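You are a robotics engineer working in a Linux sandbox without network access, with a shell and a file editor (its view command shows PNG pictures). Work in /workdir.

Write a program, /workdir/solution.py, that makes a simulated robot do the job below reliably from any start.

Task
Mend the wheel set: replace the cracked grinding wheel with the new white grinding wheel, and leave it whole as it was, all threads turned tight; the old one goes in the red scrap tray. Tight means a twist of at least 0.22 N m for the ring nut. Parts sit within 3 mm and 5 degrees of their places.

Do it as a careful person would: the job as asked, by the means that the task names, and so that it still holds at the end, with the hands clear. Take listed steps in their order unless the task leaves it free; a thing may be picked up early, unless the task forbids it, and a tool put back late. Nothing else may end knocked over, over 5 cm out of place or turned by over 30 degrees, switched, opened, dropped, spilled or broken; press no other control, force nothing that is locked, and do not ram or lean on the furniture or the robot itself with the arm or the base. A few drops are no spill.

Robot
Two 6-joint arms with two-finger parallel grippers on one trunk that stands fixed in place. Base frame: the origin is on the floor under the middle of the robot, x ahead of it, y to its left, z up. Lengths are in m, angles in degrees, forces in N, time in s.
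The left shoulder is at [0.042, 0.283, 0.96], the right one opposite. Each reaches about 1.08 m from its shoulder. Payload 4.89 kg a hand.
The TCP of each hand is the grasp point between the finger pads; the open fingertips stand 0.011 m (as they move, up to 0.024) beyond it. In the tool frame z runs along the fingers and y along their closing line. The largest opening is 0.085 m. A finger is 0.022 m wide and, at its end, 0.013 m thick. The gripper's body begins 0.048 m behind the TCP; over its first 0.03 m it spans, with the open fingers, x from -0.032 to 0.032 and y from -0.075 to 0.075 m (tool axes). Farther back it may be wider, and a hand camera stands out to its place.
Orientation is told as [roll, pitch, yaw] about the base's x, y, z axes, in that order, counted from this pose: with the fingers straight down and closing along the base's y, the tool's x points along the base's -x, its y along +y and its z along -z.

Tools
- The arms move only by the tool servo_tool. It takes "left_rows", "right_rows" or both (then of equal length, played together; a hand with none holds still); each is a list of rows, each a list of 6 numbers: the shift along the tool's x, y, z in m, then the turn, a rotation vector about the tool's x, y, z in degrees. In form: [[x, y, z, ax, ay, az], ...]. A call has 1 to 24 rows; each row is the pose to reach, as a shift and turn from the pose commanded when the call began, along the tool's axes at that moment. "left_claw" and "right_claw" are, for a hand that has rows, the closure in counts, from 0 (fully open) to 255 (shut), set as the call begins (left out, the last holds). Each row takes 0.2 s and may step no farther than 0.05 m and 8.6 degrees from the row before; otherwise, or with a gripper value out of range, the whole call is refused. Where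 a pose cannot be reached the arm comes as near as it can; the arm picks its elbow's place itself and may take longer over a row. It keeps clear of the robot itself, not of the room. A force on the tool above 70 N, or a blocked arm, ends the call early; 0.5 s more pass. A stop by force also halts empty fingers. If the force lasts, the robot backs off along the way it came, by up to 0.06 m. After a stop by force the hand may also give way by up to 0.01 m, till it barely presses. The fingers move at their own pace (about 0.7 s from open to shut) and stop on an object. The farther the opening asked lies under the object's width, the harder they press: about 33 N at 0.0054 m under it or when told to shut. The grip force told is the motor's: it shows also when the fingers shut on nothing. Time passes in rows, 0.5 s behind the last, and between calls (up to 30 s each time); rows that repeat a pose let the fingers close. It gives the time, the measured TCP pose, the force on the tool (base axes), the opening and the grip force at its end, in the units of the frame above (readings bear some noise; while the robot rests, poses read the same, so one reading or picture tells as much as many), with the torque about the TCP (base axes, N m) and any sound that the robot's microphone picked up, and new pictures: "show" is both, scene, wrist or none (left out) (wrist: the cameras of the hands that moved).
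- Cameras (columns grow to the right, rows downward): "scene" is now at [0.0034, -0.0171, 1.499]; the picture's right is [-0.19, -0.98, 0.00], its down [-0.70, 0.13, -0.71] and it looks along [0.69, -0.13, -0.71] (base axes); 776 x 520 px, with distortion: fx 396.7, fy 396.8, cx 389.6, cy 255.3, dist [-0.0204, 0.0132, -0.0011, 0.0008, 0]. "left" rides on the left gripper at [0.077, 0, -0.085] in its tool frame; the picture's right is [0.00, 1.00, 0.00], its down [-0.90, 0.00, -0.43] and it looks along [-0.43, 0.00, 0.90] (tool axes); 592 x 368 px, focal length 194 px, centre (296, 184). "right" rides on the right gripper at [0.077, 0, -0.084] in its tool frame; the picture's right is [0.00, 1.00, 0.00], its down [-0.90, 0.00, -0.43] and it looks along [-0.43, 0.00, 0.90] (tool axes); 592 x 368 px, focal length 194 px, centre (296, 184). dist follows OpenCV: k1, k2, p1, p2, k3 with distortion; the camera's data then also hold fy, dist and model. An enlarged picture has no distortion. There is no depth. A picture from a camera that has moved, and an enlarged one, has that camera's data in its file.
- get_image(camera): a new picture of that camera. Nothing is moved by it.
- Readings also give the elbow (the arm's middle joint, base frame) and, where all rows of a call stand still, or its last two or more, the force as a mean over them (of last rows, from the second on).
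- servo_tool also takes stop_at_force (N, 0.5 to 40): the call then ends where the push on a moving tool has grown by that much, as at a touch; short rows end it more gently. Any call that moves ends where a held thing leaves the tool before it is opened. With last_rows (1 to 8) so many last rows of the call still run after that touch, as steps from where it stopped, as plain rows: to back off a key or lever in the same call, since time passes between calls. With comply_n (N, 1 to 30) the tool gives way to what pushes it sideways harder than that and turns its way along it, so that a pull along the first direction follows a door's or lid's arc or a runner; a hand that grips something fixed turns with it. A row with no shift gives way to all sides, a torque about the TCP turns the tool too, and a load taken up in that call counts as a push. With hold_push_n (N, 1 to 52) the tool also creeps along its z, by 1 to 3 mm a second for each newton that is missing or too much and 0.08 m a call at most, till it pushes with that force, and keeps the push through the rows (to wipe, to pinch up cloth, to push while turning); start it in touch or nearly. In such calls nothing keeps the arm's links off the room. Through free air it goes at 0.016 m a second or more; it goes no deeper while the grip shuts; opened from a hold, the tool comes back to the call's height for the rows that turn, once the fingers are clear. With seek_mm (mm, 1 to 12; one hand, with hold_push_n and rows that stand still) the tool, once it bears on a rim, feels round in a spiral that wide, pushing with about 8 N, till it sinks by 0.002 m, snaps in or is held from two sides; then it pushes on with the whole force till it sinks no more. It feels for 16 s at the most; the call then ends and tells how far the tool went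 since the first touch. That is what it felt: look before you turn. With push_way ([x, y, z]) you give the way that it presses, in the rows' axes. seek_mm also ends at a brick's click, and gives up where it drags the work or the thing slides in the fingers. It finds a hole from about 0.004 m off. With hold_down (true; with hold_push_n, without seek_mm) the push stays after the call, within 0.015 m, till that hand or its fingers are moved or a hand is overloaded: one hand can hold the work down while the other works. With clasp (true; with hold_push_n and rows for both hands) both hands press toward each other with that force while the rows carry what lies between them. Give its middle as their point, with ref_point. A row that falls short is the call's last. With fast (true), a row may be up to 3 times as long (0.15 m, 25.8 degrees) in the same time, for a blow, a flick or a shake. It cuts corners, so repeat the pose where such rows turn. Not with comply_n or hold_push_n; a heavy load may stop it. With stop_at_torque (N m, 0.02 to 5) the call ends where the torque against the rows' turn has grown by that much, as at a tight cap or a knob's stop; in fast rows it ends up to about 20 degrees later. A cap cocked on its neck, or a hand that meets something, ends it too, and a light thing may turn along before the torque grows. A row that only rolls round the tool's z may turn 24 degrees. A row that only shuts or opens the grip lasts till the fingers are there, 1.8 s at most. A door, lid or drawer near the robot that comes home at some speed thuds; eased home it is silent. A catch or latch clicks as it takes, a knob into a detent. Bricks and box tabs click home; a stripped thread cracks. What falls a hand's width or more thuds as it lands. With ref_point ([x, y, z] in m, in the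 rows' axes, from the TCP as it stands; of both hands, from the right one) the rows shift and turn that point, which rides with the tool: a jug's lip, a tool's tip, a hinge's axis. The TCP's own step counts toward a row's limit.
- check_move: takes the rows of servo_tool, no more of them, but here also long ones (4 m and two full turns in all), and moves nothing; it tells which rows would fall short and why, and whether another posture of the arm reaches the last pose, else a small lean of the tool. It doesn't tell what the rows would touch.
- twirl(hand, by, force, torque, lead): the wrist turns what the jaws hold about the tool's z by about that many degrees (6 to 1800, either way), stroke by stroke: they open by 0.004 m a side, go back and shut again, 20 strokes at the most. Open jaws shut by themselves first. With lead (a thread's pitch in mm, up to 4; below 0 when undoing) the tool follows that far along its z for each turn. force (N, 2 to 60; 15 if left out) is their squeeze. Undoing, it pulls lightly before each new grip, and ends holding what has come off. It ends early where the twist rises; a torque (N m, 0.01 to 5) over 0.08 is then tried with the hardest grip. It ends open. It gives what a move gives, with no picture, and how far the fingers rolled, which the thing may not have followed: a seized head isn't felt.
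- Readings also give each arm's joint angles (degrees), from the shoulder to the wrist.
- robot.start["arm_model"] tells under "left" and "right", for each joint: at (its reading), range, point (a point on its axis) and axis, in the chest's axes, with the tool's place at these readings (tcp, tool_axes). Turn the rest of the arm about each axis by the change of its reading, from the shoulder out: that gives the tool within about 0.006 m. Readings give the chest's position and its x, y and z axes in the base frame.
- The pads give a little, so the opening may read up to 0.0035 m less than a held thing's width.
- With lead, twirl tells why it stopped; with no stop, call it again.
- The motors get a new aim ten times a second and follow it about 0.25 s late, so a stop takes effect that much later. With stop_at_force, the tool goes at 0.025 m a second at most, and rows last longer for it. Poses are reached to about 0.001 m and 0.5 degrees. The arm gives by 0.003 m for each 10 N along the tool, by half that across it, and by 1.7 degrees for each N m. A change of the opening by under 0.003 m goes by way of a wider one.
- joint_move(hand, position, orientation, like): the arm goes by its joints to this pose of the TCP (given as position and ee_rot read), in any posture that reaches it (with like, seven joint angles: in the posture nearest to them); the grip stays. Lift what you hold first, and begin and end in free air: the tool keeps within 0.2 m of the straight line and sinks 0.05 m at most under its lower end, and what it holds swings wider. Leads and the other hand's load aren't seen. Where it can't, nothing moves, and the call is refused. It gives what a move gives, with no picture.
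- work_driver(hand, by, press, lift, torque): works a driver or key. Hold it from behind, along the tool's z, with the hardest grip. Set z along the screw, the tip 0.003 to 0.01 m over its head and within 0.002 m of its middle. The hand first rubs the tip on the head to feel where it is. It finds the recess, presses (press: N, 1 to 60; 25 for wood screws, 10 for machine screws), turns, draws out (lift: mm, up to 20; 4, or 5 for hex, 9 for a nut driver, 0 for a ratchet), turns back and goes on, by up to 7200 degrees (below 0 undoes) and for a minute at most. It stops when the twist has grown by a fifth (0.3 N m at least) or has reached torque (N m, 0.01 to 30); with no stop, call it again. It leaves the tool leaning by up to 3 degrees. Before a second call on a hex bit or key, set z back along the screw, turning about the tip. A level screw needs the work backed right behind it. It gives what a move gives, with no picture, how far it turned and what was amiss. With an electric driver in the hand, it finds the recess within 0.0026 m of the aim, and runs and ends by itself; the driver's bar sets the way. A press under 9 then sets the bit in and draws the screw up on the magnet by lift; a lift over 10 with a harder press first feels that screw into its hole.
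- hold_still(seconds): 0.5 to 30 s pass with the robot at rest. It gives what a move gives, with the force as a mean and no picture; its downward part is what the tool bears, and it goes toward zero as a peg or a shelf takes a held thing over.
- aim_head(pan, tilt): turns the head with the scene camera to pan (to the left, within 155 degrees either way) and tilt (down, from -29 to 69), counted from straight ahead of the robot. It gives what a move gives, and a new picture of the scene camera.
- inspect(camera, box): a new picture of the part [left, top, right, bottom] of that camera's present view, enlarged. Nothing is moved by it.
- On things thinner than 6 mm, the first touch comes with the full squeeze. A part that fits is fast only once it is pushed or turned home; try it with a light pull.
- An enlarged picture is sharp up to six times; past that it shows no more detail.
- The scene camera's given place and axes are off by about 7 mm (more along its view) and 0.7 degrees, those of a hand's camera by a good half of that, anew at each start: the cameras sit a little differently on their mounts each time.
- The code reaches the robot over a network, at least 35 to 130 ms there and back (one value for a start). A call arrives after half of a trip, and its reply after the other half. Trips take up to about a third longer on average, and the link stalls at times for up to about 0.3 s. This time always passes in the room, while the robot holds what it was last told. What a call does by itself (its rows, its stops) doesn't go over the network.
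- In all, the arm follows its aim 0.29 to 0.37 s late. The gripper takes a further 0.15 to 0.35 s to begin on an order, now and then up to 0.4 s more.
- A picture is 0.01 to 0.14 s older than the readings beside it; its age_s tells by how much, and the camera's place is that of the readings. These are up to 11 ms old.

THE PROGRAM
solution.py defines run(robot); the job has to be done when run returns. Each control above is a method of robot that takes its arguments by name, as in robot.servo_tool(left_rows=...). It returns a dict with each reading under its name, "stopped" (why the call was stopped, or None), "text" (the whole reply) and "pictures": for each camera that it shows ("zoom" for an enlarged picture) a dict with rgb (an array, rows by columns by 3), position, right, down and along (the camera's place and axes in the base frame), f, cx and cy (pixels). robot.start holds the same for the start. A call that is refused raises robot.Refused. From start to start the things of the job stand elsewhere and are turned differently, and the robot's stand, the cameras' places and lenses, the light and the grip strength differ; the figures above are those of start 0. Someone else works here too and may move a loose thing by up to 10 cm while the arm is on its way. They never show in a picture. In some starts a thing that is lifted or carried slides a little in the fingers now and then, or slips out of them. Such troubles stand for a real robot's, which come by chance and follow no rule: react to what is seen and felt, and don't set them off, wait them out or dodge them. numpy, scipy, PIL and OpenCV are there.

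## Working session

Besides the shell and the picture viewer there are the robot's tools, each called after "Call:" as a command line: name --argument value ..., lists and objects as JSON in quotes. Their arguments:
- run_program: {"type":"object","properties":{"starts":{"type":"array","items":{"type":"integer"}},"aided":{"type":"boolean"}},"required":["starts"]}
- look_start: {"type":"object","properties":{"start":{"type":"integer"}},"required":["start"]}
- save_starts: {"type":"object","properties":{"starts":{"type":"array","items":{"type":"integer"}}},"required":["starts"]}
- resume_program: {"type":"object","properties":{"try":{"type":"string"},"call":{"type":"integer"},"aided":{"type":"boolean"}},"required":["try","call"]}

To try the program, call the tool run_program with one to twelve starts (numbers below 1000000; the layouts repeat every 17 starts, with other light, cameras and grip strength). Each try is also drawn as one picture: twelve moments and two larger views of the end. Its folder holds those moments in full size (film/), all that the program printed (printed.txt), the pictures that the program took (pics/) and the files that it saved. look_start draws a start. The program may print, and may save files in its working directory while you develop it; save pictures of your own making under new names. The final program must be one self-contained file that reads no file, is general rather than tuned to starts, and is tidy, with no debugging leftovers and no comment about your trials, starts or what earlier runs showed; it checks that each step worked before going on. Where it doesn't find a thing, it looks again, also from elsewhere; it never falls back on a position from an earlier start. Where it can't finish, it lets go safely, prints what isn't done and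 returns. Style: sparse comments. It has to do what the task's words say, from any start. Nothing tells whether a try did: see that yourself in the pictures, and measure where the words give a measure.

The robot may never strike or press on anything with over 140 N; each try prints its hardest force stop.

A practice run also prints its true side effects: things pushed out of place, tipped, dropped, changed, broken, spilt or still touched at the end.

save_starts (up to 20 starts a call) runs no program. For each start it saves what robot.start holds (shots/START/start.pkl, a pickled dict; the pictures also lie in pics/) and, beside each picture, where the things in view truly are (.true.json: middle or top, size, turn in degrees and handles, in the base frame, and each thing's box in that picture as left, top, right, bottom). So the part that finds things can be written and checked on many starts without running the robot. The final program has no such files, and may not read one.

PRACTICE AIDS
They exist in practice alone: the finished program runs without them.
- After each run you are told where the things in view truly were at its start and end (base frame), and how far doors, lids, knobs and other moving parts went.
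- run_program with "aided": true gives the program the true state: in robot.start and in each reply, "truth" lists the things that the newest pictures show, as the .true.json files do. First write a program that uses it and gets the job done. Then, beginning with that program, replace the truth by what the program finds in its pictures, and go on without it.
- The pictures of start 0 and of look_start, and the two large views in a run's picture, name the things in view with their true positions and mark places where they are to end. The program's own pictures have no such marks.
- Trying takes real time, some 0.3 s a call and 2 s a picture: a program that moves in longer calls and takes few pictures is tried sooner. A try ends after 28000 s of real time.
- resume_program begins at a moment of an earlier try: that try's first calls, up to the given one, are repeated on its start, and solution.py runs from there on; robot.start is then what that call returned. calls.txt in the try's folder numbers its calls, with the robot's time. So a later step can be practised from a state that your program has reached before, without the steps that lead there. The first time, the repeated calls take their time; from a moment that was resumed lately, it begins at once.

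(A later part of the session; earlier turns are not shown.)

```bash
cd /workdir; ls; ls dev; wc -l dev/*.py; cat dev/tr.sh; cat dev/build.sh
```

```text
__pycache__
dev
pics
runs
shots
solution.py
start0
aided1.py
base.py
build.sh
data.py
harness.py
hide.py
hook.py
inj.sh
inject.py
job.py
job_027.py
kin.py
lib.py
lint.py
mont.py
motion.py
show.py
solution_023.py
solution_030.py
t_head.py
tr.sh
vision.py
   140 dev/aided1.py
    72 dev/base.py
    19 dev/data.py
    68 dev/harness.py
    31 dev/hide.py
    12 dev/hook.py
    29 dev/inject.py
   871 dev/job.py
   803 dev/job_027.py
    32 dev/kin.py
    29 dev/lib.py
    14 dev/lint.py
    11 dev/mont.py
   174 dev/motion.py
     7 dev/show.py
  1256 dev/solution_023.py
  1327 dev/solution_030.py
    28 dev/t_head.py
   292 dev/vision.py
  5215 total
#!/bin/bash
# tr.sh run from-regex n [verbose]
f=/workdir/runs/$1/trace.txt
if [ -z "$4" ]; then X="pic [0-9]|fit_edges|plan_grip|free_spot| c[0-9]+ t[0-9]+ .*w0\.[0-9]+ *$"; else X="plan_grip|free_spot"; fi
awk -v r="$2" '$0~r{p=1} p' $f | grep -v -E "$X" | sed 's/the force on the tool changed by as much.*/FORCE/; s/the held thing left.*/LEFT/; s/\.0,/,/g; s/\.0\]/]/g; s/^ *//' | cut -c1-190 | head -${3:-100}
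#!/bin/bash
cd /workdir; cat dev/motion.py dev/vision.py dev/job.py "$@" > solution.py; python3 -m py_compile solution.py && wc -l solution.py
```

```bash
cd /workdir; cat dev/job.py
```

```text
class Stuck(Exception):
    pass


def apart(one, other):
    return float(np.linalg.norm(one[:2] - other[:2]))


def arm_line(hand, position, along=-UP):
    """From the foot of the arm to its wrist, for a tool at this position that points `along`."""
    return position - 0.28 * along - [0.06, 0.42 * SIDE[hand], 0.96]


def stretch(hand, places):
    return np.linalg.norm(places[..., :2] - [0.06, 0.42 * SIDE[hand]], axis=-1)


def nearer_hand(*places):
    return min(HANDS, key=lambda hand: max(stretch(hand, place) for place in places))


def hand_points(opening):
    """Points on the fingers, the gripper's body and the camera, in tool axes."""
    tip, inner = tip_reach(opening), opening / 2
    half = [(x, inner + y, tip - back) for x in (-0.011, 0.011) for y in (0, 0.013) for back in (0, 0.015, 0.03)]
    half += [(x, y, z) for x in (-0.018, 0.018) for y, z in ((inner + 0.026, tip - 0.043), (0.066, -0.04))]
    half += [(x, y, z) for x in (-0.034, 0.034) for y in (0.012, 0.04, 0.072) for z in (-0.05, -0.08)]
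    half += [(x, 0.02, -0.068) for x in (0.06, 0.095)]
    return np.array([(x, y * side, z) for x, y, z in half for side in (-1, 1)])


def disc_points(disc, pose):
    radii = np.linspace(disc.radius, BORE, 4)
    faces = np.vstack([ROUND * radius + UP * disc.thickness * side / 2 for radius in radii for side in (-1, 1)])
    return faces @ turn(pose[3:]).T + pose[:3]


def clearance(points, posts):
    """How far the points keep from upright cylinders given as x, y, radius, bottom, top."""
    beside = np.linalg.norm(points[:, None, :2] - posts[:, :2], axis=2) - posts[:, 2]
    heights = points[:, 2:]
    return float(np.maximum(beside, np.maximum(heights - posts[:, 4], posts[:, 3] - heights)).min(initial=1))


def clasp_poses(middle, radius):
    """Both hands lean out, with their four fingertips on a circle."""
    poses = {}
    for hand, side in SIDE.items():
        axes = down(90 * side) @ turn([0, CLASP_LEAN, 0])
        edge = middle + [0, side * np.sqrt(radius ** 2 - CLASP_OPENING ** 2 / 4), 0]
        poses[hand] = edge - axes @ [0.011, 0, tip_reach(CLASP_OPENING)], axes
    return poses


def level_wheel(view, low, high):
    """The pose of the cracked wheel, if the picture shows it level within a box."""
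    pose, score = search(OLD, [view], low, high)
    if score < 0.33:
        return None
    pose = refine(OLD, [view], pose, lean=0.01)
    return pose if support(OLD, [view], pose) > 0.55 else None


class Bench:
    """What is known of the bench and the things on it, and how to look for them."""

    def __init__(self, robot):
        self.arms = Arms(robot)
        self.mounts = {camera: np.zeros(6) for camera in ('scene', *HANDS)}
        self.clear = dict.fromkeys(HANDS, True)
        self.poses, self.guesses = {}, {}
        self.hub = self.stand = self.top = self.hand = self.spots = self.room = None
        self.away = set(HANDS)

    def level(self, place, disc, bottom=0.0):
        return pose_of(at(place, self.top + bottom + disc.thickness / 2))

    def seat(self, disc):
        return self.level(self.hub, disc, SEATS[disc])

    def posts(self, without=None):
        """Everything on the bench as upright cylinders."""
        fixed = [(self.hub, 0.07, 0.012), (self.hub, 0.027, SHOULDER_TOP), (self.hub, 0.015, SHAFT_TOP),
                 (self.stand, 0.058, 0.012), (self.stand, 0.025, POST_TOP), (self.stand, 0.013, PEG_TOP)]
        posts = [(*place[:2], radius, self.top, self.top + height) for place, radius, height in fixed]
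        for thing, pose in self.poses.items():
            if thing is TRAY:
                wall = TRAY.wall() @ turn(pose[3:]).T + pose[:3]
                posts += [(x, y, 0.006, self.top, z) for x, y, z in wall]
                posts.append((*pose[:2], TRAY.half[0], self.top, self.top + TRAY_FLOOR))
            elif thing is not without:
                heights = disc_points(thing, pose)[:, 2]
                posts.append((*pose[:2], thing.radius, heights.min(), heights.max()))
        return np.array(posts)

    def free_spot(self, disc):
        """The nearest place to the hub with room for the disc and the fingers."""
        posts, hub_gap = self.posts(disc), np.linalg.norm(self.spots - self.hub, axis=1)

        def gap(offset):
            return (np.linalg.norm((self.spots + offset)[:, None] - posts[:, :2], axis=2) - posts[:, 2]).min(1)

        if disc.is_wheel:
            fingers = np.min([gap(np.array([x, y])) for x in (-0.04, 0.04) for y in (-0.09, 0.09)], axis=0)
            lack = np.maximum.reduce([0.082 - gap(0), 0.025 - fingers, 0.08 - self.room])
        else:
            wheel_way = np.abs(self.spots[:, 1] - self.hub[1])
            too_far = stretch(self.hand, self.spots) - (REACH - 0.06)
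            lack = np.maximum.reduce([0.06 - gap(0), 0.07 - self.room, 0.155 - wheel_way, too_far])
        return self.spots[np.argmin(hub_gap + 20 * np.maximum(lack, 0))]

    def rest(self, *hands):
        """Takes hands up and aside, out of the head camera's view of the bench."""
        hands = [hand for hand in hands if hand in self.away]
        if hands:
            self.rise(*hands)
            middle = 0.0 if self.hub is None else self.hub[1]
            aside = {hand: SIDE[hand] * (0.44 + max(0.0, middle * SIDE[hand])) for hand in hands}
            self.arms.move({hand: (np.array([0.52, aside[hand], 1.03]), down()) for hand in hands}, rest=1)
            self.away -= set(hands)

    def rise(self, *hands):
        height = 0.0 if self.top is None else self.top + CLEAR
        low = {hand: (at(self.arms.aim[hand][0], height), self.arms.aim[hand][1])
               for hand in hands if self.arms.aim[hand][0][2] < height - 0.002}
        if low:
            self.arms.move(low, step=0.025)

    def travel(self, goals, opening):
        """Brings empty hands to poses by way of a height that clears the work. Returns why it stopped, or None."""
        arms, height = self.arms, self.top + CLEAR
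        self.rest(*(hand for hand in HANDS if hand not in goals))
        self.rise(*goals)
        self.away |= set(goals)
        claws = {hand: counts(opening) for hand in goals}
        high = {hand: (at(position, max(position[2], height)), axes) for hand, (position, axes) in goals.items()}
        stopped = arms.settle(high, claws, within=0.002)
        if not stopped and any(position[2] < height for position, _ in goals.values()):
            stopped = arms.settle(goals, within=0.0012, step=0.02, stop_at_force=10)
        return stopped

    def look(self, camera, clear=True):
        return View(self.arms.call('get_image', camera=camera)['pictures'][camera], self.mounts[camera], clear)

    def look_from(self, hand, position, axes):
        line = arm_line(hand, position)
        too_far = max(0.0, 1 - (REACH - 0.01) / np.linalg.norm(line))
        self.travel({hand: (position - at(line, 0) * too_far * 1.1, axes)}, OPEN)
        return self.look(hand, self.clear[hand])

    def hand_for(self, place):
        return self.hand if stretch(self.hand, place) < REACH - 0.03 else nearer_hand(place)

    def look_at(self, place, yaw, height=0.14):
        """A hand camera's picture of a place, aslant so that the metal does not glare."""
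        hand = self.hand_for(place)
        axes = down(yaw * SIDE[hand])
        position = place[:3] + axes[:, 0] * 0.025 + UP * height
        position[0] = min(position[0], self.hub[0] + BACK - 0.09)
        position[2] = max(position[2], self.top + CLEAR)
        return self.look_from(hand, position, axes)

    def overview(self):
        self.rest(*HANDS)
        view = self.look('scene')
        corners = view.project(np.array([at(self.hub + [x, y], self.top) for x in (-0.25, 0.2) for y in (-0.48, 0.48)]))
        box = np.clip([corners.min(0), corners.max(0)], 0, view.light.shape[::-1]).astype(int)
        reply = self.arms.call('inspect', camera='scene', box=box.ravel().tolist())
        return View(reply['pictures']['zoom'], self.mounts['scene'])

    def bounds(self):
        return at(self.hub - [FRONT, ASIDE], self.top - 0.001), at(self.hub + [BACK, ASIDE], self.top + 0.002)

    def round_shaft(self, poses):
        beside = np.linalg.norm(poses[..., :2] - self.hub, axis=-1)
        return (beside < BORE) & (poses[..., 2] < self.top + SHAFT_TOP - 0.005)

    def at_rest(self, disc, posts, poses):
        """Brings poses down to what is under them. A disc leans only near another thing, and not round the shaft."""
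        near = np.hypot(poses[:, :1] - posts[:, 0], poses[:, 1:2] - posts[:, 1]) < posts[:, 2] + disc.radius
        leans = np.linalg.norm(poses[:, 3:5], axis=1)
        poses[:, 3:5] *= np.where(near.any(1), 1, 90 * (leans > 45) / np.maximum(leans, 1))[:, None]
        poses[:, 2] = np.minimum(poses[:, 2], np.where(near, posts[:, 4], self.top).max(1) + 0.004 + disc.sag(poses))
        threaded = self.round_shaft(poses)
        poses[threaded, :2], poses[threaded, 3:] = self.hub, 0
        return poses

    def spot(self, thing, views):
        """Searches pictures for a thing that rests on the bench or on something else."""
        low, high = self.bounds()
        if thing is TRAY:
            return search(thing, views, low, high)
        at_rest = partial(self.at_rest, thing, self.posts(thing))
        pose, score = search(thing, views, low, high + UP * STACK_TOP, 90, at_rest)
        # The cracked wheel is no rival: in shade the white one looks as grey.
        rivals = [disc for disc in SEATS if disc not in (thing, OLD) and disc.is_wheel == thing.is_wheel]
        mistaken = any(match(rival, views, pose[None], 0.6)[0] > score for rival in rivals)
        return pose, 0.0 if mistaken else score

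    def places_to_look(self, disc):
        if disc in self.poses:
            yield self.poses[disc]
        pose, score = self.spot(disc, [self.overview()])
        if score > FAINT:
            yield pose
        for offset in SWEEP:
            yield at(self.hub + offset, self.top + 0.03)

    def look_round(self, disc, place):
        """Looks at a place from two or three sides. Gives the disc's likeliest pose and its score."""
        views = [self.look_at(place, 90)]
        for yaw in (0, -90):
            views.append(self.look_at(place, yaw))
            pose, score = self.spot(disc, views)
            if score > SURE and tilt_of(pose) < 10:
                break
        edges_hidden = tilt_of(pose) > 75 if disc.is_wheel else tilt_of(pose) > 45 or self.round_shaft(pose)
        if score < FAINT or edges_hidden:
            return pose_of(pose[:3], axis_of(pose)), score
        pose = refine(disc, views, pose)
        if tilt_of(pose) < 6 and abs(pose[2] - self.level(pose, disc)[2]) < 0.0025:
            near = pose[:2]
            pose = fit_edges(disc, views, lambda xy: self.level(near + xy, disc), [0.01] * 2)
        return pose, score

    def locate(self, disc):
        """Finds a disc however it lies: where it was, where the head sees it, or else anywhere on the bench."""
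        doubtful, guesses = [], self.guesses.pop(disc, [])
        for place in self.places_to_look(disc):
            pose, score = self.look_round(disc, place)
            if score > FAINT and apart(pose, place) > 0.04:
                pose, score = self.look_round(disc, pose)
            # Other bright metal can pass for the nut.
            if score > (SURE if disc is NUT else LIKELY):
                break
            if score > FAINT and clearance(disc_points(disc, pose), self.posts(disc)) > -0.0065:
                tried = sum(apart(pose, guess) < 0.01 for guess in guesses)
                doubtful.append((score - 0.04 * tried, pose))
        else:
            score, pose = max(doubtful, key=lambda sighting: sighting[0], default=(0, None))
            if score < DOUBTFUL or len(guesses) == 3:
                self.poses.pop(disc, None)
                raise Stuck(f'the {disc.name} is not to be found')
            self.guesses[disc] = guesses + [pose]
        self.poses[disc] = pose
        return pose

    def find(self, disc):
        """Finds the tray, any other loose part that the head camera no longer shows at its place, and then the disc."""
        view = self.overview()
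        self.find_tray(view)
        for other, pose in list(self.poses.items()):
            loose = other not in (disc, TRAY) and apart(pose, self.hub) > BORE
            if loose and nudge(other, [view], pose, SIDEWAYS)[1] < 0.42:
                with suppress(Stuck):
                    self.locate(other)
        return self.locate(disc)

    def still_there(self, disc, hand):
        """Whether the hand's camera shows the disc where it was found."""
        pose = self.poses[disc]
        now, score = nudge(disc, [self.look(hand)], pose, SIDEWAYS)
        there = score > (DOUBTFUL if tilt_of(pose) < 45 else FAINT) and apart(now, pose) < 0.005
        if not there:
            print(f'The {disc.name} is not where it was seen.')
        return there

    def find_tray(self, view):
        pose, score = self.spot(TRAY, [view])
        for offset in ((-0.05, 0.25), (-0.05, -0.25)):
            if score < SURE:
                sighting = self.spot(TRAY, [self.look_at(at(self.hub + offset, self.top), 0, 0.3)])
                if sighting[1] > score:
                    pose, score = sighting
        if score < LIKELY:
            raise Stuck('the scrap tray is not to be found')
        self.poses[TRAY] = pose

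    def sight_wheel(self):
        """The cracked wheel's rough place, from the head camera."""
        self.rest(*HANDS)
        for pan in (None, 0, 25, -25):
            if pan is not None:
                self.arms.call('aim_head', pan=pan, tilt=45)
            view = self.look('scene')
            pose = level_wheel(view, np.array([0.45, -0.5, 0.65]), np.array([1.05, 0.5, 0.9]))
            if pose is not None:
                return pose
        raise Stuck('the wheel set is not to be found')

    def calibrate(self, hand, wheel):
        """Views of the cracked wheel from three sides give both its place and the hand camera's."""
        views, seen = [], []
        back = np.array([-0.055, 0.025 * SIDE[hand]])
        for yaw, height in ((0, 0.17), (-90 * SIDE[hand], 0.105), (0, 0.105), (90 * SIDE[hand], 0.105)):
            self.top = wheel[2] - SEATS[OLD] - OLD.thickness / 2
            view = self.look_from(hand, at(wheel[:2] + back, wheel[2] + height), down(yaw))
            slack = 0.03 if views else 0.07
            pose = level_wheel(view, wheel[:3] - slack, wheel[:3] + slack)
            if pose is not None:
                wheel = pose
                views.append(view)
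                seen.append(wheel[:3])
        if len(views) < 3:
            raise Stuck(f'the {hand} camera does not see the cracked wheel')
        self.clear[hand] = clear_of_gripper(views)
        system = np.vstack([np.c_[np.eye(3), -view.axes] for view in views] + [np.eye(6)[3:] * 0.05])
        first = np.linalg.lstsq(system, np.r_[np.ravel(seen), 0, 0, 0], rcond=None)[0]
< truncated lines 311-548 >
...     free = self.nut_bottom() - before > 0.0015
        self.shift([self.hand], UP * -0.003, rest=1)
        return free

    def unscrew(self, bottom):
        """Undoes the nut, whose underside is at this height. True if it ends free in the hand."""
        for _ in range(12):
            if not self.grip_on_hub(NUT, bottom, -STROKE / 2):
                return False
            self.arms.roll(self.hand, -STROKE, -LEAD, rest=2)
            bottom = min(bottom + LEAD, self.top + SHAFT_TOP - 0.001)
            self.poses[NUT] = pose_of(at(self.hub, bottom + NUT.thickness / 2))
            if bottom > self.top + SHAFT_TOP - 0.003 and self.nut_is_free():
                return True
            self.loosen(NUT, self.hand)
        raise Stuck('the ring nut does not come off')

    def feel_bottom(self, ring):
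        """The height of the underside of a ring that is on the shaft."""
        return self.feel(self.poses[ring][2] + ring.thickness / 2, slack=0.02) - ring.thickness

    def loose_on_hub(self, ring, bottom):
        return self.unscrew(bottom) if ring is NUT else self.grip_on_hub(ring, bottom)

    def park(self, ring, least_room=CRAMPED):
        """Lays a ring flat on a free spot. A spot where it will not lie flat is given up."""
        for _ in range(TRIES):
            pose = self.find(ring)
            if apart(pose, self.free_spot(ring)) < 0.03:
                if self.on_bench(ring):
                    return
                self.room[np.linalg.norm(self.spots - pose[:2], axis=1) < 0.05] = 0
            if self.on_shaft(ring, pose):
                self.loose_on_hub(ring, self.feel_bottom(ring))
            elif self.plan_grip(ring, self.hand_for(pose))[0] < least_room:
                break
            else:
                self.pick(ring, self.hand_for(pose))
            if self.load:
                self.lay_aside(*self.load)
        raise Stuck(f'the {ring.name} could not be laid aside')

    def is_off_shaft(self, ring):
        seat = self.top + SEATS[ring]
        return self.feel(seat) < seat + 0.003

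    def take_off(self, ring):
        """Lays a ring aside. One that falls out of sight or close to a wheel is left until the wheels have been moved:
        the white one tips off its stand at a touch."""
        if self.loose_on_hub(ring, self.top + SEATS[ring]):
            self.lay_aside(*self.load)
        try:
            self.park(ring, ROOMY)
        except Stuck:
            if not self.is_off_shaft(ring):
                raise
            print(f'The {ring.name} is left for later.')
            self.strays.append(ring)

    def balance(self):
        """Turns and shifts the clasping hands until all four fingers bear alike; on two, a wheel would swing."""
        arms = self.arms
        for _ in range(8):
            excess = np.mean([arms.force(hand)[1] * SIDE[hand] for hand in HANDS]) - CLASP_FORCE
            twists = {hand: arms.last[hand + '_wrist_torque'][2] for hand in HANDS}
            if not self.still_holds(NEW, HANDS) or abs(excess) < 4 and max(map(abs, twists.values())) < 0.25:
                break
            arms.move({hand: (position + [0, SIDE[hand] * excess * 0.0003, 0], turn(UP * 1.7 * twists[hand]) @ axes)
                       for hand, (position, axes) in arms.aim.items()}, rest=3)
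        return self.still_holds(NEW, HANDS)

    def clasp(self, wheel):
        """Takes a level wheel between both hands. False if it is no longer there."""
        arms, pose = self.arms, self.poses[wheel]
        above, beside = (clasp_poses(pose[:3] + UP * height, wheel.radius + 0.008) for height in (0.03, 0))
        if not self.travel(above, CLASP_OPENING) and self.still_there(wheel, self.hand):
            if not arms.settle(beside, within=0.001, step=0.005, stop_at_force=8):
                arms.move(clasp_poses(pose[:3], wheel.radius - 0.01), step=0.003, rest=3)
                if self.balance() and not self.shift(HANDS, UP * 0.004, rest=3) and self.balance():
                    self.poses[wheel], self.load = pose_of(pose[:3] + UP * 0.004), (wheel, HANDS)
                    return True
                print(f'The clasp on the {wheel.name} did not hold.')
                self.let_go(wheel, HANDS)
        self.rise(*HANDS)
        return False

    def align(self, wheel):
        """Looks at the clasped wheel and brings it level over the shaft."""
        for attempt in range(5):
            if not self.balance():
                return False
            view, guess = self.look(self.hand), self.poses[wheel]
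            pose, score = search(wheel, [view], guess[:3] - [0.02, 0.02, 0.04], guess[:3] + [0.02, 0.02, 0.01], lean=15)
            if score < 0.35:
                return False
            pose = self.poses[wheel] = refine(wheel, [view], pose)
            if apart(pose, self.hub) < 0.001 and tilt_of(pose) < 1.5 or attempt == 4:
                return True
            goal, swing = at(self.hub, max(pose[2], guess[2])), turn(-pose[3:] * (tilt_of(pose) > 1.5))
            aims = {hand: (goal + swing @ (position - pose[:3]), swing @ axes)
                    for hand, (position, axes) in self.arms.aim.items()}
            if self.arms.move(aims, step=0.004, rest=3):
                return False
            self.poses[wheel] = pose_of(goal)

    def in_tray(self, pose):
        tray = self.poses[TRAY]
        inside = np.abs(turn(-tray[3:]) @ (pose[:3] - tray[:3]))[:2] < TRAY.half - OLD.radius + 0.003
        return inside.all() and tilt_of(pose) < 5 and pose[2] < self.top + TRAY_FLOOR + OLD.thickness

    def lift_off(self, wheel):
        if tilt_of(self.poses[wheel]) > 3:
            self.press_down(wheel)
        elif self.clasp(wheel):
            self.lay_aside(wheel, HANDS)

    def scrap_wheel(self):
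        for _ in range(TRIES):
            pose, tray = self.find(OLD), self.poses[TRAY]
            if self.in_tray(pose):
                return
            if self.on_shaft(OLD, pose):
                self.lift_off(OLD)
            else:
                hand = nearer_hand(pose, tray)
                if self.pick(OLD, hand):
                    self.put_down(OLD, [hand], self.level(tray, OLD, TRAY_FLOOR))
        raise Stuck('the cracked wheel is not in the tray')

    def press_down(self, disc):
        """Presses a part down the shaft, high side first."""
        axis = axis_of(self.poses[disc])
        yaw = np.degrees(np.arctan2(axis[1], axis[0])) % 180 - 90
        self.feel(self.top + SEATS[disc] + disc.thickness, yaw, 20, 0.06 if disc.is_wheel else 0.034)

    def is_home(self, disc):
        """Whether a part shows all round at its seat, and is felt at its height both ways."""
        seat = self.seat(disc)
        face = seat[:3] + UP * disc.thickness / 2
        for yaw in (90, -90):
            view = self.look_at(seat, yaw)
            near_half = face + ROUND[ROUND @ (view.position - face) > 0] * (disc.radius + disc.inner) / 2
            if sample(view.looks_like(disc), view.project(near_half)[None]).mean() < 0.45:
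                return False
        if any(abs(self.feel(face[2], yaw, 6) - face[2]) > 0.0018 for yaw in (-90, 0)):
            return False
        self.poses[disc] = seat
        return True

    def lower_wheel(self):
        """Clasps the white wheel and lowers it over the shaft. False if it did not get that far."""
        if not self.clasp(NEW):
            return False
        seat = self.seat(NEW)
        if not (self.carry(NEW, HANDS, seat) and self.align(NEW)):
            self.set_down(NEW, HANDS)
            return False
        self.shift(HANDS, UP * (seat[2] - self.poses[NEW][2]), step=0.003, rest=1, stop_at_force=12)
        self.poses[NEW] = seat
        self.let_go(NEW, HANDS)
        return True

    def mount_wheel(self):
        for _ in range(TRIES):
            pose = self.find(NEW)
            if self.on_shaft(NEW, pose):
                self.press_down(NEW)
                if self.is_home(NEW):
                    return
            elif self.on_bench(NEW) and apart(pose, self.free_spot(NEW)) < 0.02:
                if self.strays:
                    with suppress(Stuck):
                        self.park(self.strays.pop())
                elif self.lower_wheel() and self.is_home(NEW):
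                    return
            else:
                hand = nearer_hand(pose, self.free_spot(NEW))
                if self.pick(NEW, hand):
                    self.lay_aside(NEW, [hand])
        raise Stuck('the white wheel is not on the hub')

    def in_hand(self, ring):
        """Where a held ring should be, and where the camera shows it. It can slide and swivel between the pads."""
        view, (position, axes) = self.look(self.hand), self.arms.pose(self.hand)
        held = pose_of(position + axes[:, 2] * (tip_reach(2 * ring.radius) + 0.0015 - ring.thickness / 2), -axes[:, 2])
        seen = fit_edges(ring, [view], lambda slip: held + np.r_[slip[:3], 0, slip[3], 0], [0.005, 0.002, 0.005, 5])
        return held, np.r_[seen[0], held[1], seen[2:]] if support(ring, [view], seen) > 0.45 else held

    def thread_on(self, ring):
        """Brings a held ring over the shaft and lowers it. False if it was lost or has slid too far."""
        arms, hand = self.arms, self.hand
        seat = self.seat(ring) + np.r_[UP * 0.007 * (ring is NUT), 0, 0, 0]
        if not self.carry(ring, [hand], seat, 0):
            self.set_down(ring, [hand])
            return False
        held, pose = self.in_hand(ring)
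        if tilt_of(pose) > 10 or apart(pose, held) > 0.007:
            print(f'The {ring.name} has slid in the fingers.')
            self.shift([hand], UP * 0.012)
            self.poses[ring] = pose_of(held[:3] + UP * 0.012)
            self.lay_aside(ring, [hand])
            return False
        height = max(pose[2], self.top + SHAFT_TOP + 0.006 + ring.thickness / 2)
        arms.settle({hand: (arms.pose(hand)[0] + at(self.hub, height) - pose[:3], down())}, step=0.004)
        self.shift([hand], UP * (seat[2] - height - 0.002), step=0.003, rest=1, stop_at_force=4 if ring is NUT else 10)
        self.poses[ring] = seat
        if ring is NUT:
            self.loosen(ring, hand)
        else:
            self.let_go(ring, [hand])
        return True

    def bring_ring(self, ring):
        """Takes a ring that was just found to the shaft. One that lies badly is only laid flat within reach."""
        pose, hand = self.poses[ring], self.hand_for(self.poses[ring])
        if not self.pick(ring, hand):
            return False
        if hand == self.hand and tilt_of(pose) < 6 and self.arms.aim[hand][1][2, 2] < -0.99:
            return self.thread_on(ring)
        self.lay_aside(ring, [hand])
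        return False

    def mount_ring(self, ring):
        for _ in range(TRIES):
            if self.on_shaft(ring, self.find(ring)):
                self.press_down(ring)
            elif not self.bring_ring(ring):
                continue
            if self.is_home(ring):
                return
        raise Stuck(f'the {ring.name} is not in its place')

    def mount_nut(self):
        for _ in range(TRIES):
            if self.on_shaft(NUT, self.find(NUT)):
                if self.screw_on(self.feel_bottom(NUT)):
                    return
                self.park(NUT)
            elif self.bring_ring(NUT) and self.screw_on(self.top + SHAFT_TOP - 0.002):
                return
        raise Stuck('the ring nut is not tight')

    def fit(self, ring):
        """Mounts a ring. If that fails it may lie under the wheel, so the hub is cleared and built up once more."""
        mount = self.mount_nut if ring is NUT else partial(self.mount_ring, ring)
        try:
            mount()
        except Stuck as trouble:
            if not self.is_off_shaft(ring):
                raise
            print(f'Clearing the hub, since {trouble}.')
            below = RINGS[:RINGS.index(ring)]
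            self.strays.append(ring)
            for other in reversed(below):
                self.take_off(other)
            for _ in range(TRIES):
                if not self.on_shaft(NEW, self.find(NEW)):
                    break
                self.lift_off(NEW)
            self.mount_wheel()
            for other in below:
                self.mount_ring(other)
            mount()

    def twist(self):
        readings = [self.arms.call('hold_still', seconds=0.5)[self.hand + '_wrist_torque'][2] for _ in range(4)]
        return float(np.mean(readings))

    def screw_on(self, bottom):
        """Runs the nut down from this height of its underside and tightens it. True if it is tight and home."""
        arms, hand, home, caught = self.arms, self.hand, self.top + SEATS[NUT], False
        for stroke in range(11):
            if not self.grip_on_hub(NUT, bottom, STROKE / 2):
                break
            if not caught:
                self.shift([hand], UP * -0.001)
            snug = arms.roll(hand, STROKE, LEAD, step_turn=12, rest=2, stop_at_torque=0.15)
            caught = caught or snug or not self.nut_is_free()
            if caught:
                bottom = home if snug else max(home, bottom - LEAD)
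            self.loosen(NUT, hand)
            if snug and self.tighten():
                return True
            if not caught and stroke == 2:
                break
        self.let_go(NUT, [hand])
        return False

    def tighten(self):
        arms, hand, home = self.arms, self.hand, self.top + SEATS[NUT]
        twist = 0.0
        if self.grip_on_hub(NUT, home, 60):
            idle = self.twist()
            for _ in range(30):
                arms.roll(hand, 3.0, rest=2)
                if arms.last[hand + '_wrist_torque'][2] - idle > 0.24:
                    twist, before = self.twist(), twist
                    if twist > ENOUGH or TIGHT < twist < before + 0.01:
                        break
        self.let_go(NUT, [hand])
        top = self.top + STACK_TOP
        return twist > TIGHT and abs(self.feel(top) - top) < 0.0015

    def mend(self):
        steps = [('look the bench over', self.survey)]
        steps += [(f'take off the {ring.name}', partial(self.take_off, ring)) for ring in reversed(RINGS)]
        steps += [('scrap the cracked wheel', self.scrap_wheel), ('fit the white wheel', self.mount_wheel)]
        steps += [(f'fit the {ring.name}', partial(self.fit, ring)) for ring in RINGS]
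        steps += [('check the tray', self.scrap_wheel)]
        for index, (_, step) in enumerate(steps):
            try:
                step()
            except (Stuck, ValueError, self.arms.robot.Refused) as trouble:
                print(f'Stopped: {trouble}. Not done:', ', '.join(name for name, _ in steps[index:]) + '.')
                if self.load:
                    self.set_down(*self.load)
                break
        else:
            print('The white wheel is on, the ring nut is tight and the cracked wheel is in the tray.')
        self.rest(*HANDS)


def run(robot):
    Job(robot).mend()
```

```bash
cd /workdir; sed -n 305,552p dev/job.py
```

```text
                seen.append(wheel[:3])
        if len(views) < 3:
            raise Stuck(f'the {hand} camera does not see the cracked wheel')
        self.clear[hand] = clear_of_gripper(views)
        system = np.vstack([np.c_[np.eye(3), -view.axes] for view in views] + [np.eye(6)[3:] * 0.05])
        first = np.linalg.lstsq(system, np.r_[np.ravel(seen), 0, 0, 0], rcond=None)[0]

        def unpack(values):
            self.mounts[hand][:] = np.r_[first[3:] + values[3:6], values[6:]]
            return pose_of(first[:3] + np.r_[values[:2], 0])

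        wheel = fit_edges(OLD, views, unpack, [0.004] * 6 + [0.4] * 3)
        return wheel, views[-1].axes.T @ UP

    def feel(self, top, yaw=0, force=3.0, opening=0.038, slack=0.014):
        """Lowers the fingertips on both sides of the shaft, and gives the height at which they meet something."""
        arms, hand, tip = self.arms, self.hand, tip_reach(opening)
        self.travel({hand: (at(self.hub, max(top + slack, self.top + SHAFT_TOP + 0.012) + tip), down(yaw))}, opening)
        arms.go(hand, at(self.hub, top - slack + tip), step=0.003, stop_at_force=force)
        height = arms.pose(hand)[0][2] - tip
        self.rise(hand)
        return height

    def survey(self):
        wheel = self.sight_wheel()
        self.hub = wheel[:2]
        self.hand = nearer_hand(wheel)
        seen = {}
        for hand in sorted(HANDS, key=lambda hand: hand == self.hand):
            seen[hand] = self.calibrate(hand, wheel)
            wheel = seen[hand][0]
        self.hub = wheel[:2]
        self.top = wheel[2] - SEATS[OLD] - OLD.thickness / 2
        felt = self.feel(self.top + STACK_TOP, slack=0.025) - STACK_TOP
        if abs(felt - self.top) > 0.023:
            raise Stuck('the ring nut is not where the pictures put it')
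        self.top = felt
        self.poses = {disc: self.seat(disc) for disc in (OLD, *RINGS)}
        for hand, (wheel, upward) in seen.items():
            self.mounts[hand][:3] += upward * (self.poses[OLD][2] - wheel[2])

        view = self.overview()
        near = self.poses[OLD][:3]
        sighted = level_wheel(view, near - 0.06, near + 0.06)
        if sighted is not None:
            ray, truly = sighted[:3] - view.position, near - view.position
            self.mounts['scene'][:3] = view.axes.T @ (truly - ray * truly[2] / ray[2])
        grid = np.stack(np.meshgrid(np.arange(-0.3, 0.15, 0.005), np.arange(-0.5, 0.5, 0.005)), 2) + self.hub
        bare = sample(view.blue - view.red, view.project(np.dstack([grid, np.full(grid.shape[:2], self.top)]))) > 0.25
        room = cv2.distanceTransform(np.pad(bare, 1).astype(np.uint8), cv2.DIST_L2, 5)[1:-1, 1:-1] * 0.005
        self.spots, self.room = grid[room > 0.03], room[room > 0.03]
        low, high = self.bounds()
        pose, score = search(NEW, [view], low, high + UP * STACK_TOP)
        self.stand = pose[:2]
        if score > 0.4:
            self.poses[NEW] = pose
        self.stand = self.find(NEW)[:2]


class Job(Bench):
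    """The handling of the parts. `load` is the disc in the hands, and those hands."""

    def __init__(self, robot):
        super().__init__(robot)
        self.load, self.blocked, self.strays = None, [], []

    def holds(self, hand, width):
        return abs(self.arms.opening(hand) - width) < 0.005 and self.arms.last[hand + '_grasp_force'] > 10

    def grip_width(self, disc):
        return BORE_GRIP if disc.is_wheel else 2 * disc.radius

    def approach_width(self, disc):
        return self.grip_width(disc) + (0.011 if disc.is_wheel else 0.022)

    def grip(self, disc, hand):
        self.arms.claw(hand, 255)
        self.load = (disc, [hand]) if self.holds(hand, self.grip_width(disc)) else None
        return self.load is not None

    def loosen(self, disc, hand):
        self.load = None
        self.arms.claw(hand, counts(self.grip_width(disc) + (0.011 if disc.is_wheel else 0.015)))

    def plan_grip(self, disc, hand):
        """Rings are gripped across, wheels from bore to rim. Gives the room that the best grip has, and its pose."""
        pose, posts, width = self.poses[disc], self.posts(disc), self.grip_width(disc)
        axis, tilt = axis_of(pose), tilt_of(pose)
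        points = hand_points(self.approach_width(disc))
        deep = disc.thickness / 2 - 0.0015 - (PEG_TOP - POST_TOP) * (apart(pose, self.stand) < 0.01)
        if disc.is_wheel:
            tilted = turn(pose[3:] * min(1, 55 / tilt)) if tilt > 4 else np.eye(3)
            grips = [(tilted @ down(yaw), 0, side) for yaw in range(-120, 121, 5) for side in (-1, 1)]
        else:
            grips = [(down(yaw) @ turn([0, lean, 0]), lean, 0) for yaw in range(-120, 121, 5) for lean in (0, -35, 35)]
        options = []
        for axes, lean, side in grips:
            if abs(axes[:, 1] @ axis) > 0.1:
                continue
            tips = pose[:3] + axes[:, 1] * side * (disc.radius - width / 2) + axes[:, 0] * 0.011 * np.sign(lean)
            position = tips + (axes[:, 2] if disc.is_wheel else -UP) * deep - axes[:, 2] * tip_reach(width)
            lowest = (hand_points(width) @ axes.T + position)[:, 2].min()
            lift = max(0.0, self.top + 0.001 - lowest)
            position = position + axes[:, 2] * lift / axes[2, 2]
            way_in = np.vstack([points @ axes.T + position - axes[:, 2] * back for back in (0.004, 0.02, 0.04, 0.06)])
            room = min(0.01, clearance(way_in, posts[posts[:, 4] > lowest + lift - 0.001]),
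                       self.hub[0] + BACK + 0.01 - way_in[:, 0].max())
            strain = max(0.0, np.linalg.norm(arm_line(hand, position - axes[:, 2] * 0.06, axes[:, 2])) - REACH)
            tried = sum(apart(position, place) < 0.02 and abs(axes[:, 1] @ way) > 0.9 for place, way in self.blocked)
            merit = room - strain - lift - tried * 0.004 - abs(lean) * 2e-4 - abs(yaw_of(axes)) * 1e-5
            options.append((merit, room, position, axes))
        return max(options, key=lambda option: option[0])[1:]

    def pick(self, disc, hand):
        """Grips a disc that was just found. False if it is no longer there or the fingers cannot get at it."""
        arms, opening = self.arms, self.approach_width(disc)
        room, position, axes = self.plan_grip(disc, hand)
        if room < CRAMPED:
            return False
        far, near = ({hand: (position - axes[:, 2] * back, axes)} for back in (0.06, 0.028))
        stopped = self.travel(far, opening) or arms.settle(near, within=0.0012, step=0.015, stop_at_force=10)
        if not stopped and self.still_there(disc, hand):
            stopped = arms.go(hand, position, step=0.004, rest=1, stop_at_force=6)
            if not stopped and self.grip(disc, hand):
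                self.guesses.pop(disc, None)
                return True
            arms.claw(hand, counts(opening))
        if stopped:
            self.blocked.append((position, axes[:, 1]))
        self.back_off(hand)
        return False

    def carry(self, disc, hands, goal, yaw=None):
        """Carries a held disc, low over whatever is on the way, until it is above the goal. False if it fell short."""
        arms, pose, posts = self.arms, self.poses[disc], self.posts(disc)
        grips = {hand: arms.aim[hand] for hand in hands}
        spin = 0 if yaw is None else yaw - yaw_of(grips[hands[0]][1])
        tilt = max(tilt_of(pose), 0.1)
        righting = -pose[3:] / tilt * (min(tilt, 60) if disc.is_wheel else np.clip(tilt - 50, 0, 35))
        rows = int(np.ceil(max(1, apart(pose, goal) / 0.012, (abs(spin) + np.linalg.norm(righting)) / 6)))
        steps, needs = [], []
        for share in np.linspace(0, 1, rows + 1):
            swing = turn(UP * spin * share) @ turn(righting * share)
            middle = pose[:3] + (goal[:3] - pose[:3]) * share
            step = {hand: (middle + swing @ (place - pose[:3]), swing @ axes) for hand, (place, axes) in grips.items()}
            points = [hand_points(arms.opening(hand)) @ axes.T + place for hand, (place, axes) in step.items()]
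            points = np.vstack(points + [(disc_points(disc, pose) - pose[:3]) @ swing.T + middle])
            near = np.linalg.norm(points[:, None, :2] - posts[:, :2], axis=2) < posts[:, 2] + 0.012
            floors = np.where(near, posts[:, 4], self.top + TRAY.thickness * (disc.is_wheel and len(hands) == 1)).max(1)
            needs.append(middle[2] + (floors - points[:, 2]).max() + 0.01)
            steps.append((step, middle))
        order = np.arange(rows + 1)
        heights = (np.array(needs) - 0.018 * np.abs(order[:, None] - order)).max(1)
        heights[0], heights[-1] = max(heights[0], pose[2]), max(heights[-1], goal[2] + 0.01)
        path = [{hand: (place + UP * (height - middle[2]), axes) for hand, (place, axes) in step.items()}
                for (step, middle), height in zip(steps, heights)]
        lifted = not arms.move(path[0], step=0.006, rest=1) and self.still_holds(disc, hands)
        if lifted and not arms.play({hand: [step[hand] for step in path[1:] + path[-1:] * 2] for hand in hands}):
            self.poses[disc] = pose_of(at(goal, heights[-1]))
            return self.still_holds(disc, hands)
        self.poses[disc] = pose_of(pose[:3] + np.mean([arms.pose(hand)[0] - grips[hand][0] for hand in hands], axis=0))
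        return False

    def still_holds(self, disc, hands):
        if len(hands) == 1:
            return self.holds(hands[0], self.grip_width(disc))
        return all(self.arms.force(hand)[1] * SIDE[hand] > 8 for hand in hands)

    def back_off(self, hand):
        position, axes = self.arms.aim[hand]
        self.arms.go(hand, position - axes[:, 2] * 0.03, step=0.01)
        self.rise(hand)

    def let_go(self, disc, hands):
        arms = self.arms
        if len(hands) == 1:
            self.loosen(disc, hands[0])
            self.back_off(hands[0])
        else:
            self.load = None
            wide = {hand: (arms.pose(hand)[0] + [0, 0.012 * SIDE[hand], 0], arms.aim[hand][1]) for hand in hands}
            if arms.move(wide, step=0.003):
                arms.move(wide, step=0.003)
            self.rise(*hands)

    def shift(self, hands, by, **options):
        aim = self.arms.aim
        return self.arms.move({hand: (aim[hand][0] + by, aim[hand][1]) for hand in hands}, **options)

    def set_down(self, disc, hands):
        """Lowers a disc, if it is still held, until it touches something, and lets go."""
        pose = self.poses[disc]
        self.poses[disc] = self.level(pose, disc)
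        if self.still_holds(disc, hands):
            self.shift(hands, UP * (self.poses[disc][2] - pose[2] - 0.002), step=0.002, rest=1, stop_at_force=4)
        else:
            print(f'The {disc.name} has slipped from the grip.')
        if self.arms.opening(hands[0]) < 0.005:
            self.load = None
            self.back_off(hands[0])
        else:
            self.let_go(disc, hands)

    def put_down(self, disc, hands, goal, yaw=None):
        """Carries a held disc to a place and lets go of it there. False if it did not get there."""
        arrived = self.carry(disc, hands, goal, yaw)
        self.set_down(disc, hands)
        return arrived

    def lay_aside(self, disc, hands):
        return self.put_down(disc, hands, self.level(self.free_spot(disc), disc), None if disc.is_wheel else 0)

    def on_bench(self, disc):
        return abs(self.poses[disc][2] - self.level(self.hub, disc)[2]) < 0.001 and tilt_of(self.poses[disc]) < 1

    def on_shaft(self, disc, pose):
        """Whether the shaft is in the bore. A wheel may hang on its tip; a ring has to be nearly level."""
        if disc.is_wheel:
            return apart(pose, self.hub) < 0.014
        low = pose[2] < self.top + SHAFT_TOP + disc.thickness / 2 + (0.001 if disc is NUT else -0.003)
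        return low and apart(pose, self.hub) < 0.004 and tilt_of(pose) < 12

    def grip_on_hub(self, ring, bottom, yaw=0):
        """Grips the ring whose underside is at this height on the shaft, clear of the part below."""
        arms, hand, width = self.arms, self.hand, 2 * ring.radius
        goal = at(self.hub, bottom + 0.0018 + tip_reach(width)), down(yaw)
        self.poses[ring] = pose_of(at(self.hub, bottom + ring.thickness / 2))
        if np.linalg.norm(arms.aim[hand][0] - goal[0]) < 0.01 and arms.opening(hand) > width + 0.008:
            stopped = arms.roll(hand, yaw_of(arms.aim[hand][1]) - yaw) or arms.settle({hand: goal}, step=0.01)
        else:
            stopped = self.travel({hand: goal}, width + 0.018)
        if not stopped and self.grip(ring, hand):
            return True
        self.let_go(ring, [hand])
        return False

    def nut_bottom(self):
        return self.arms.pose(self.hand)[0][2] - tip_reach(2 * NUT.radius) - 0.0018

    def nut_is_free(self):
        """Tries the held nut with a light pull."""
        before = self.nut_bottom()
        self.shift([self.hand], UP * 0.003, rest=3)
        free = self.nut_bottom() - before > 0.0015
        self.shift([self.hand], UP * -0.003, rest=1)
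        return free

    def unscrew(self, bottom):
```

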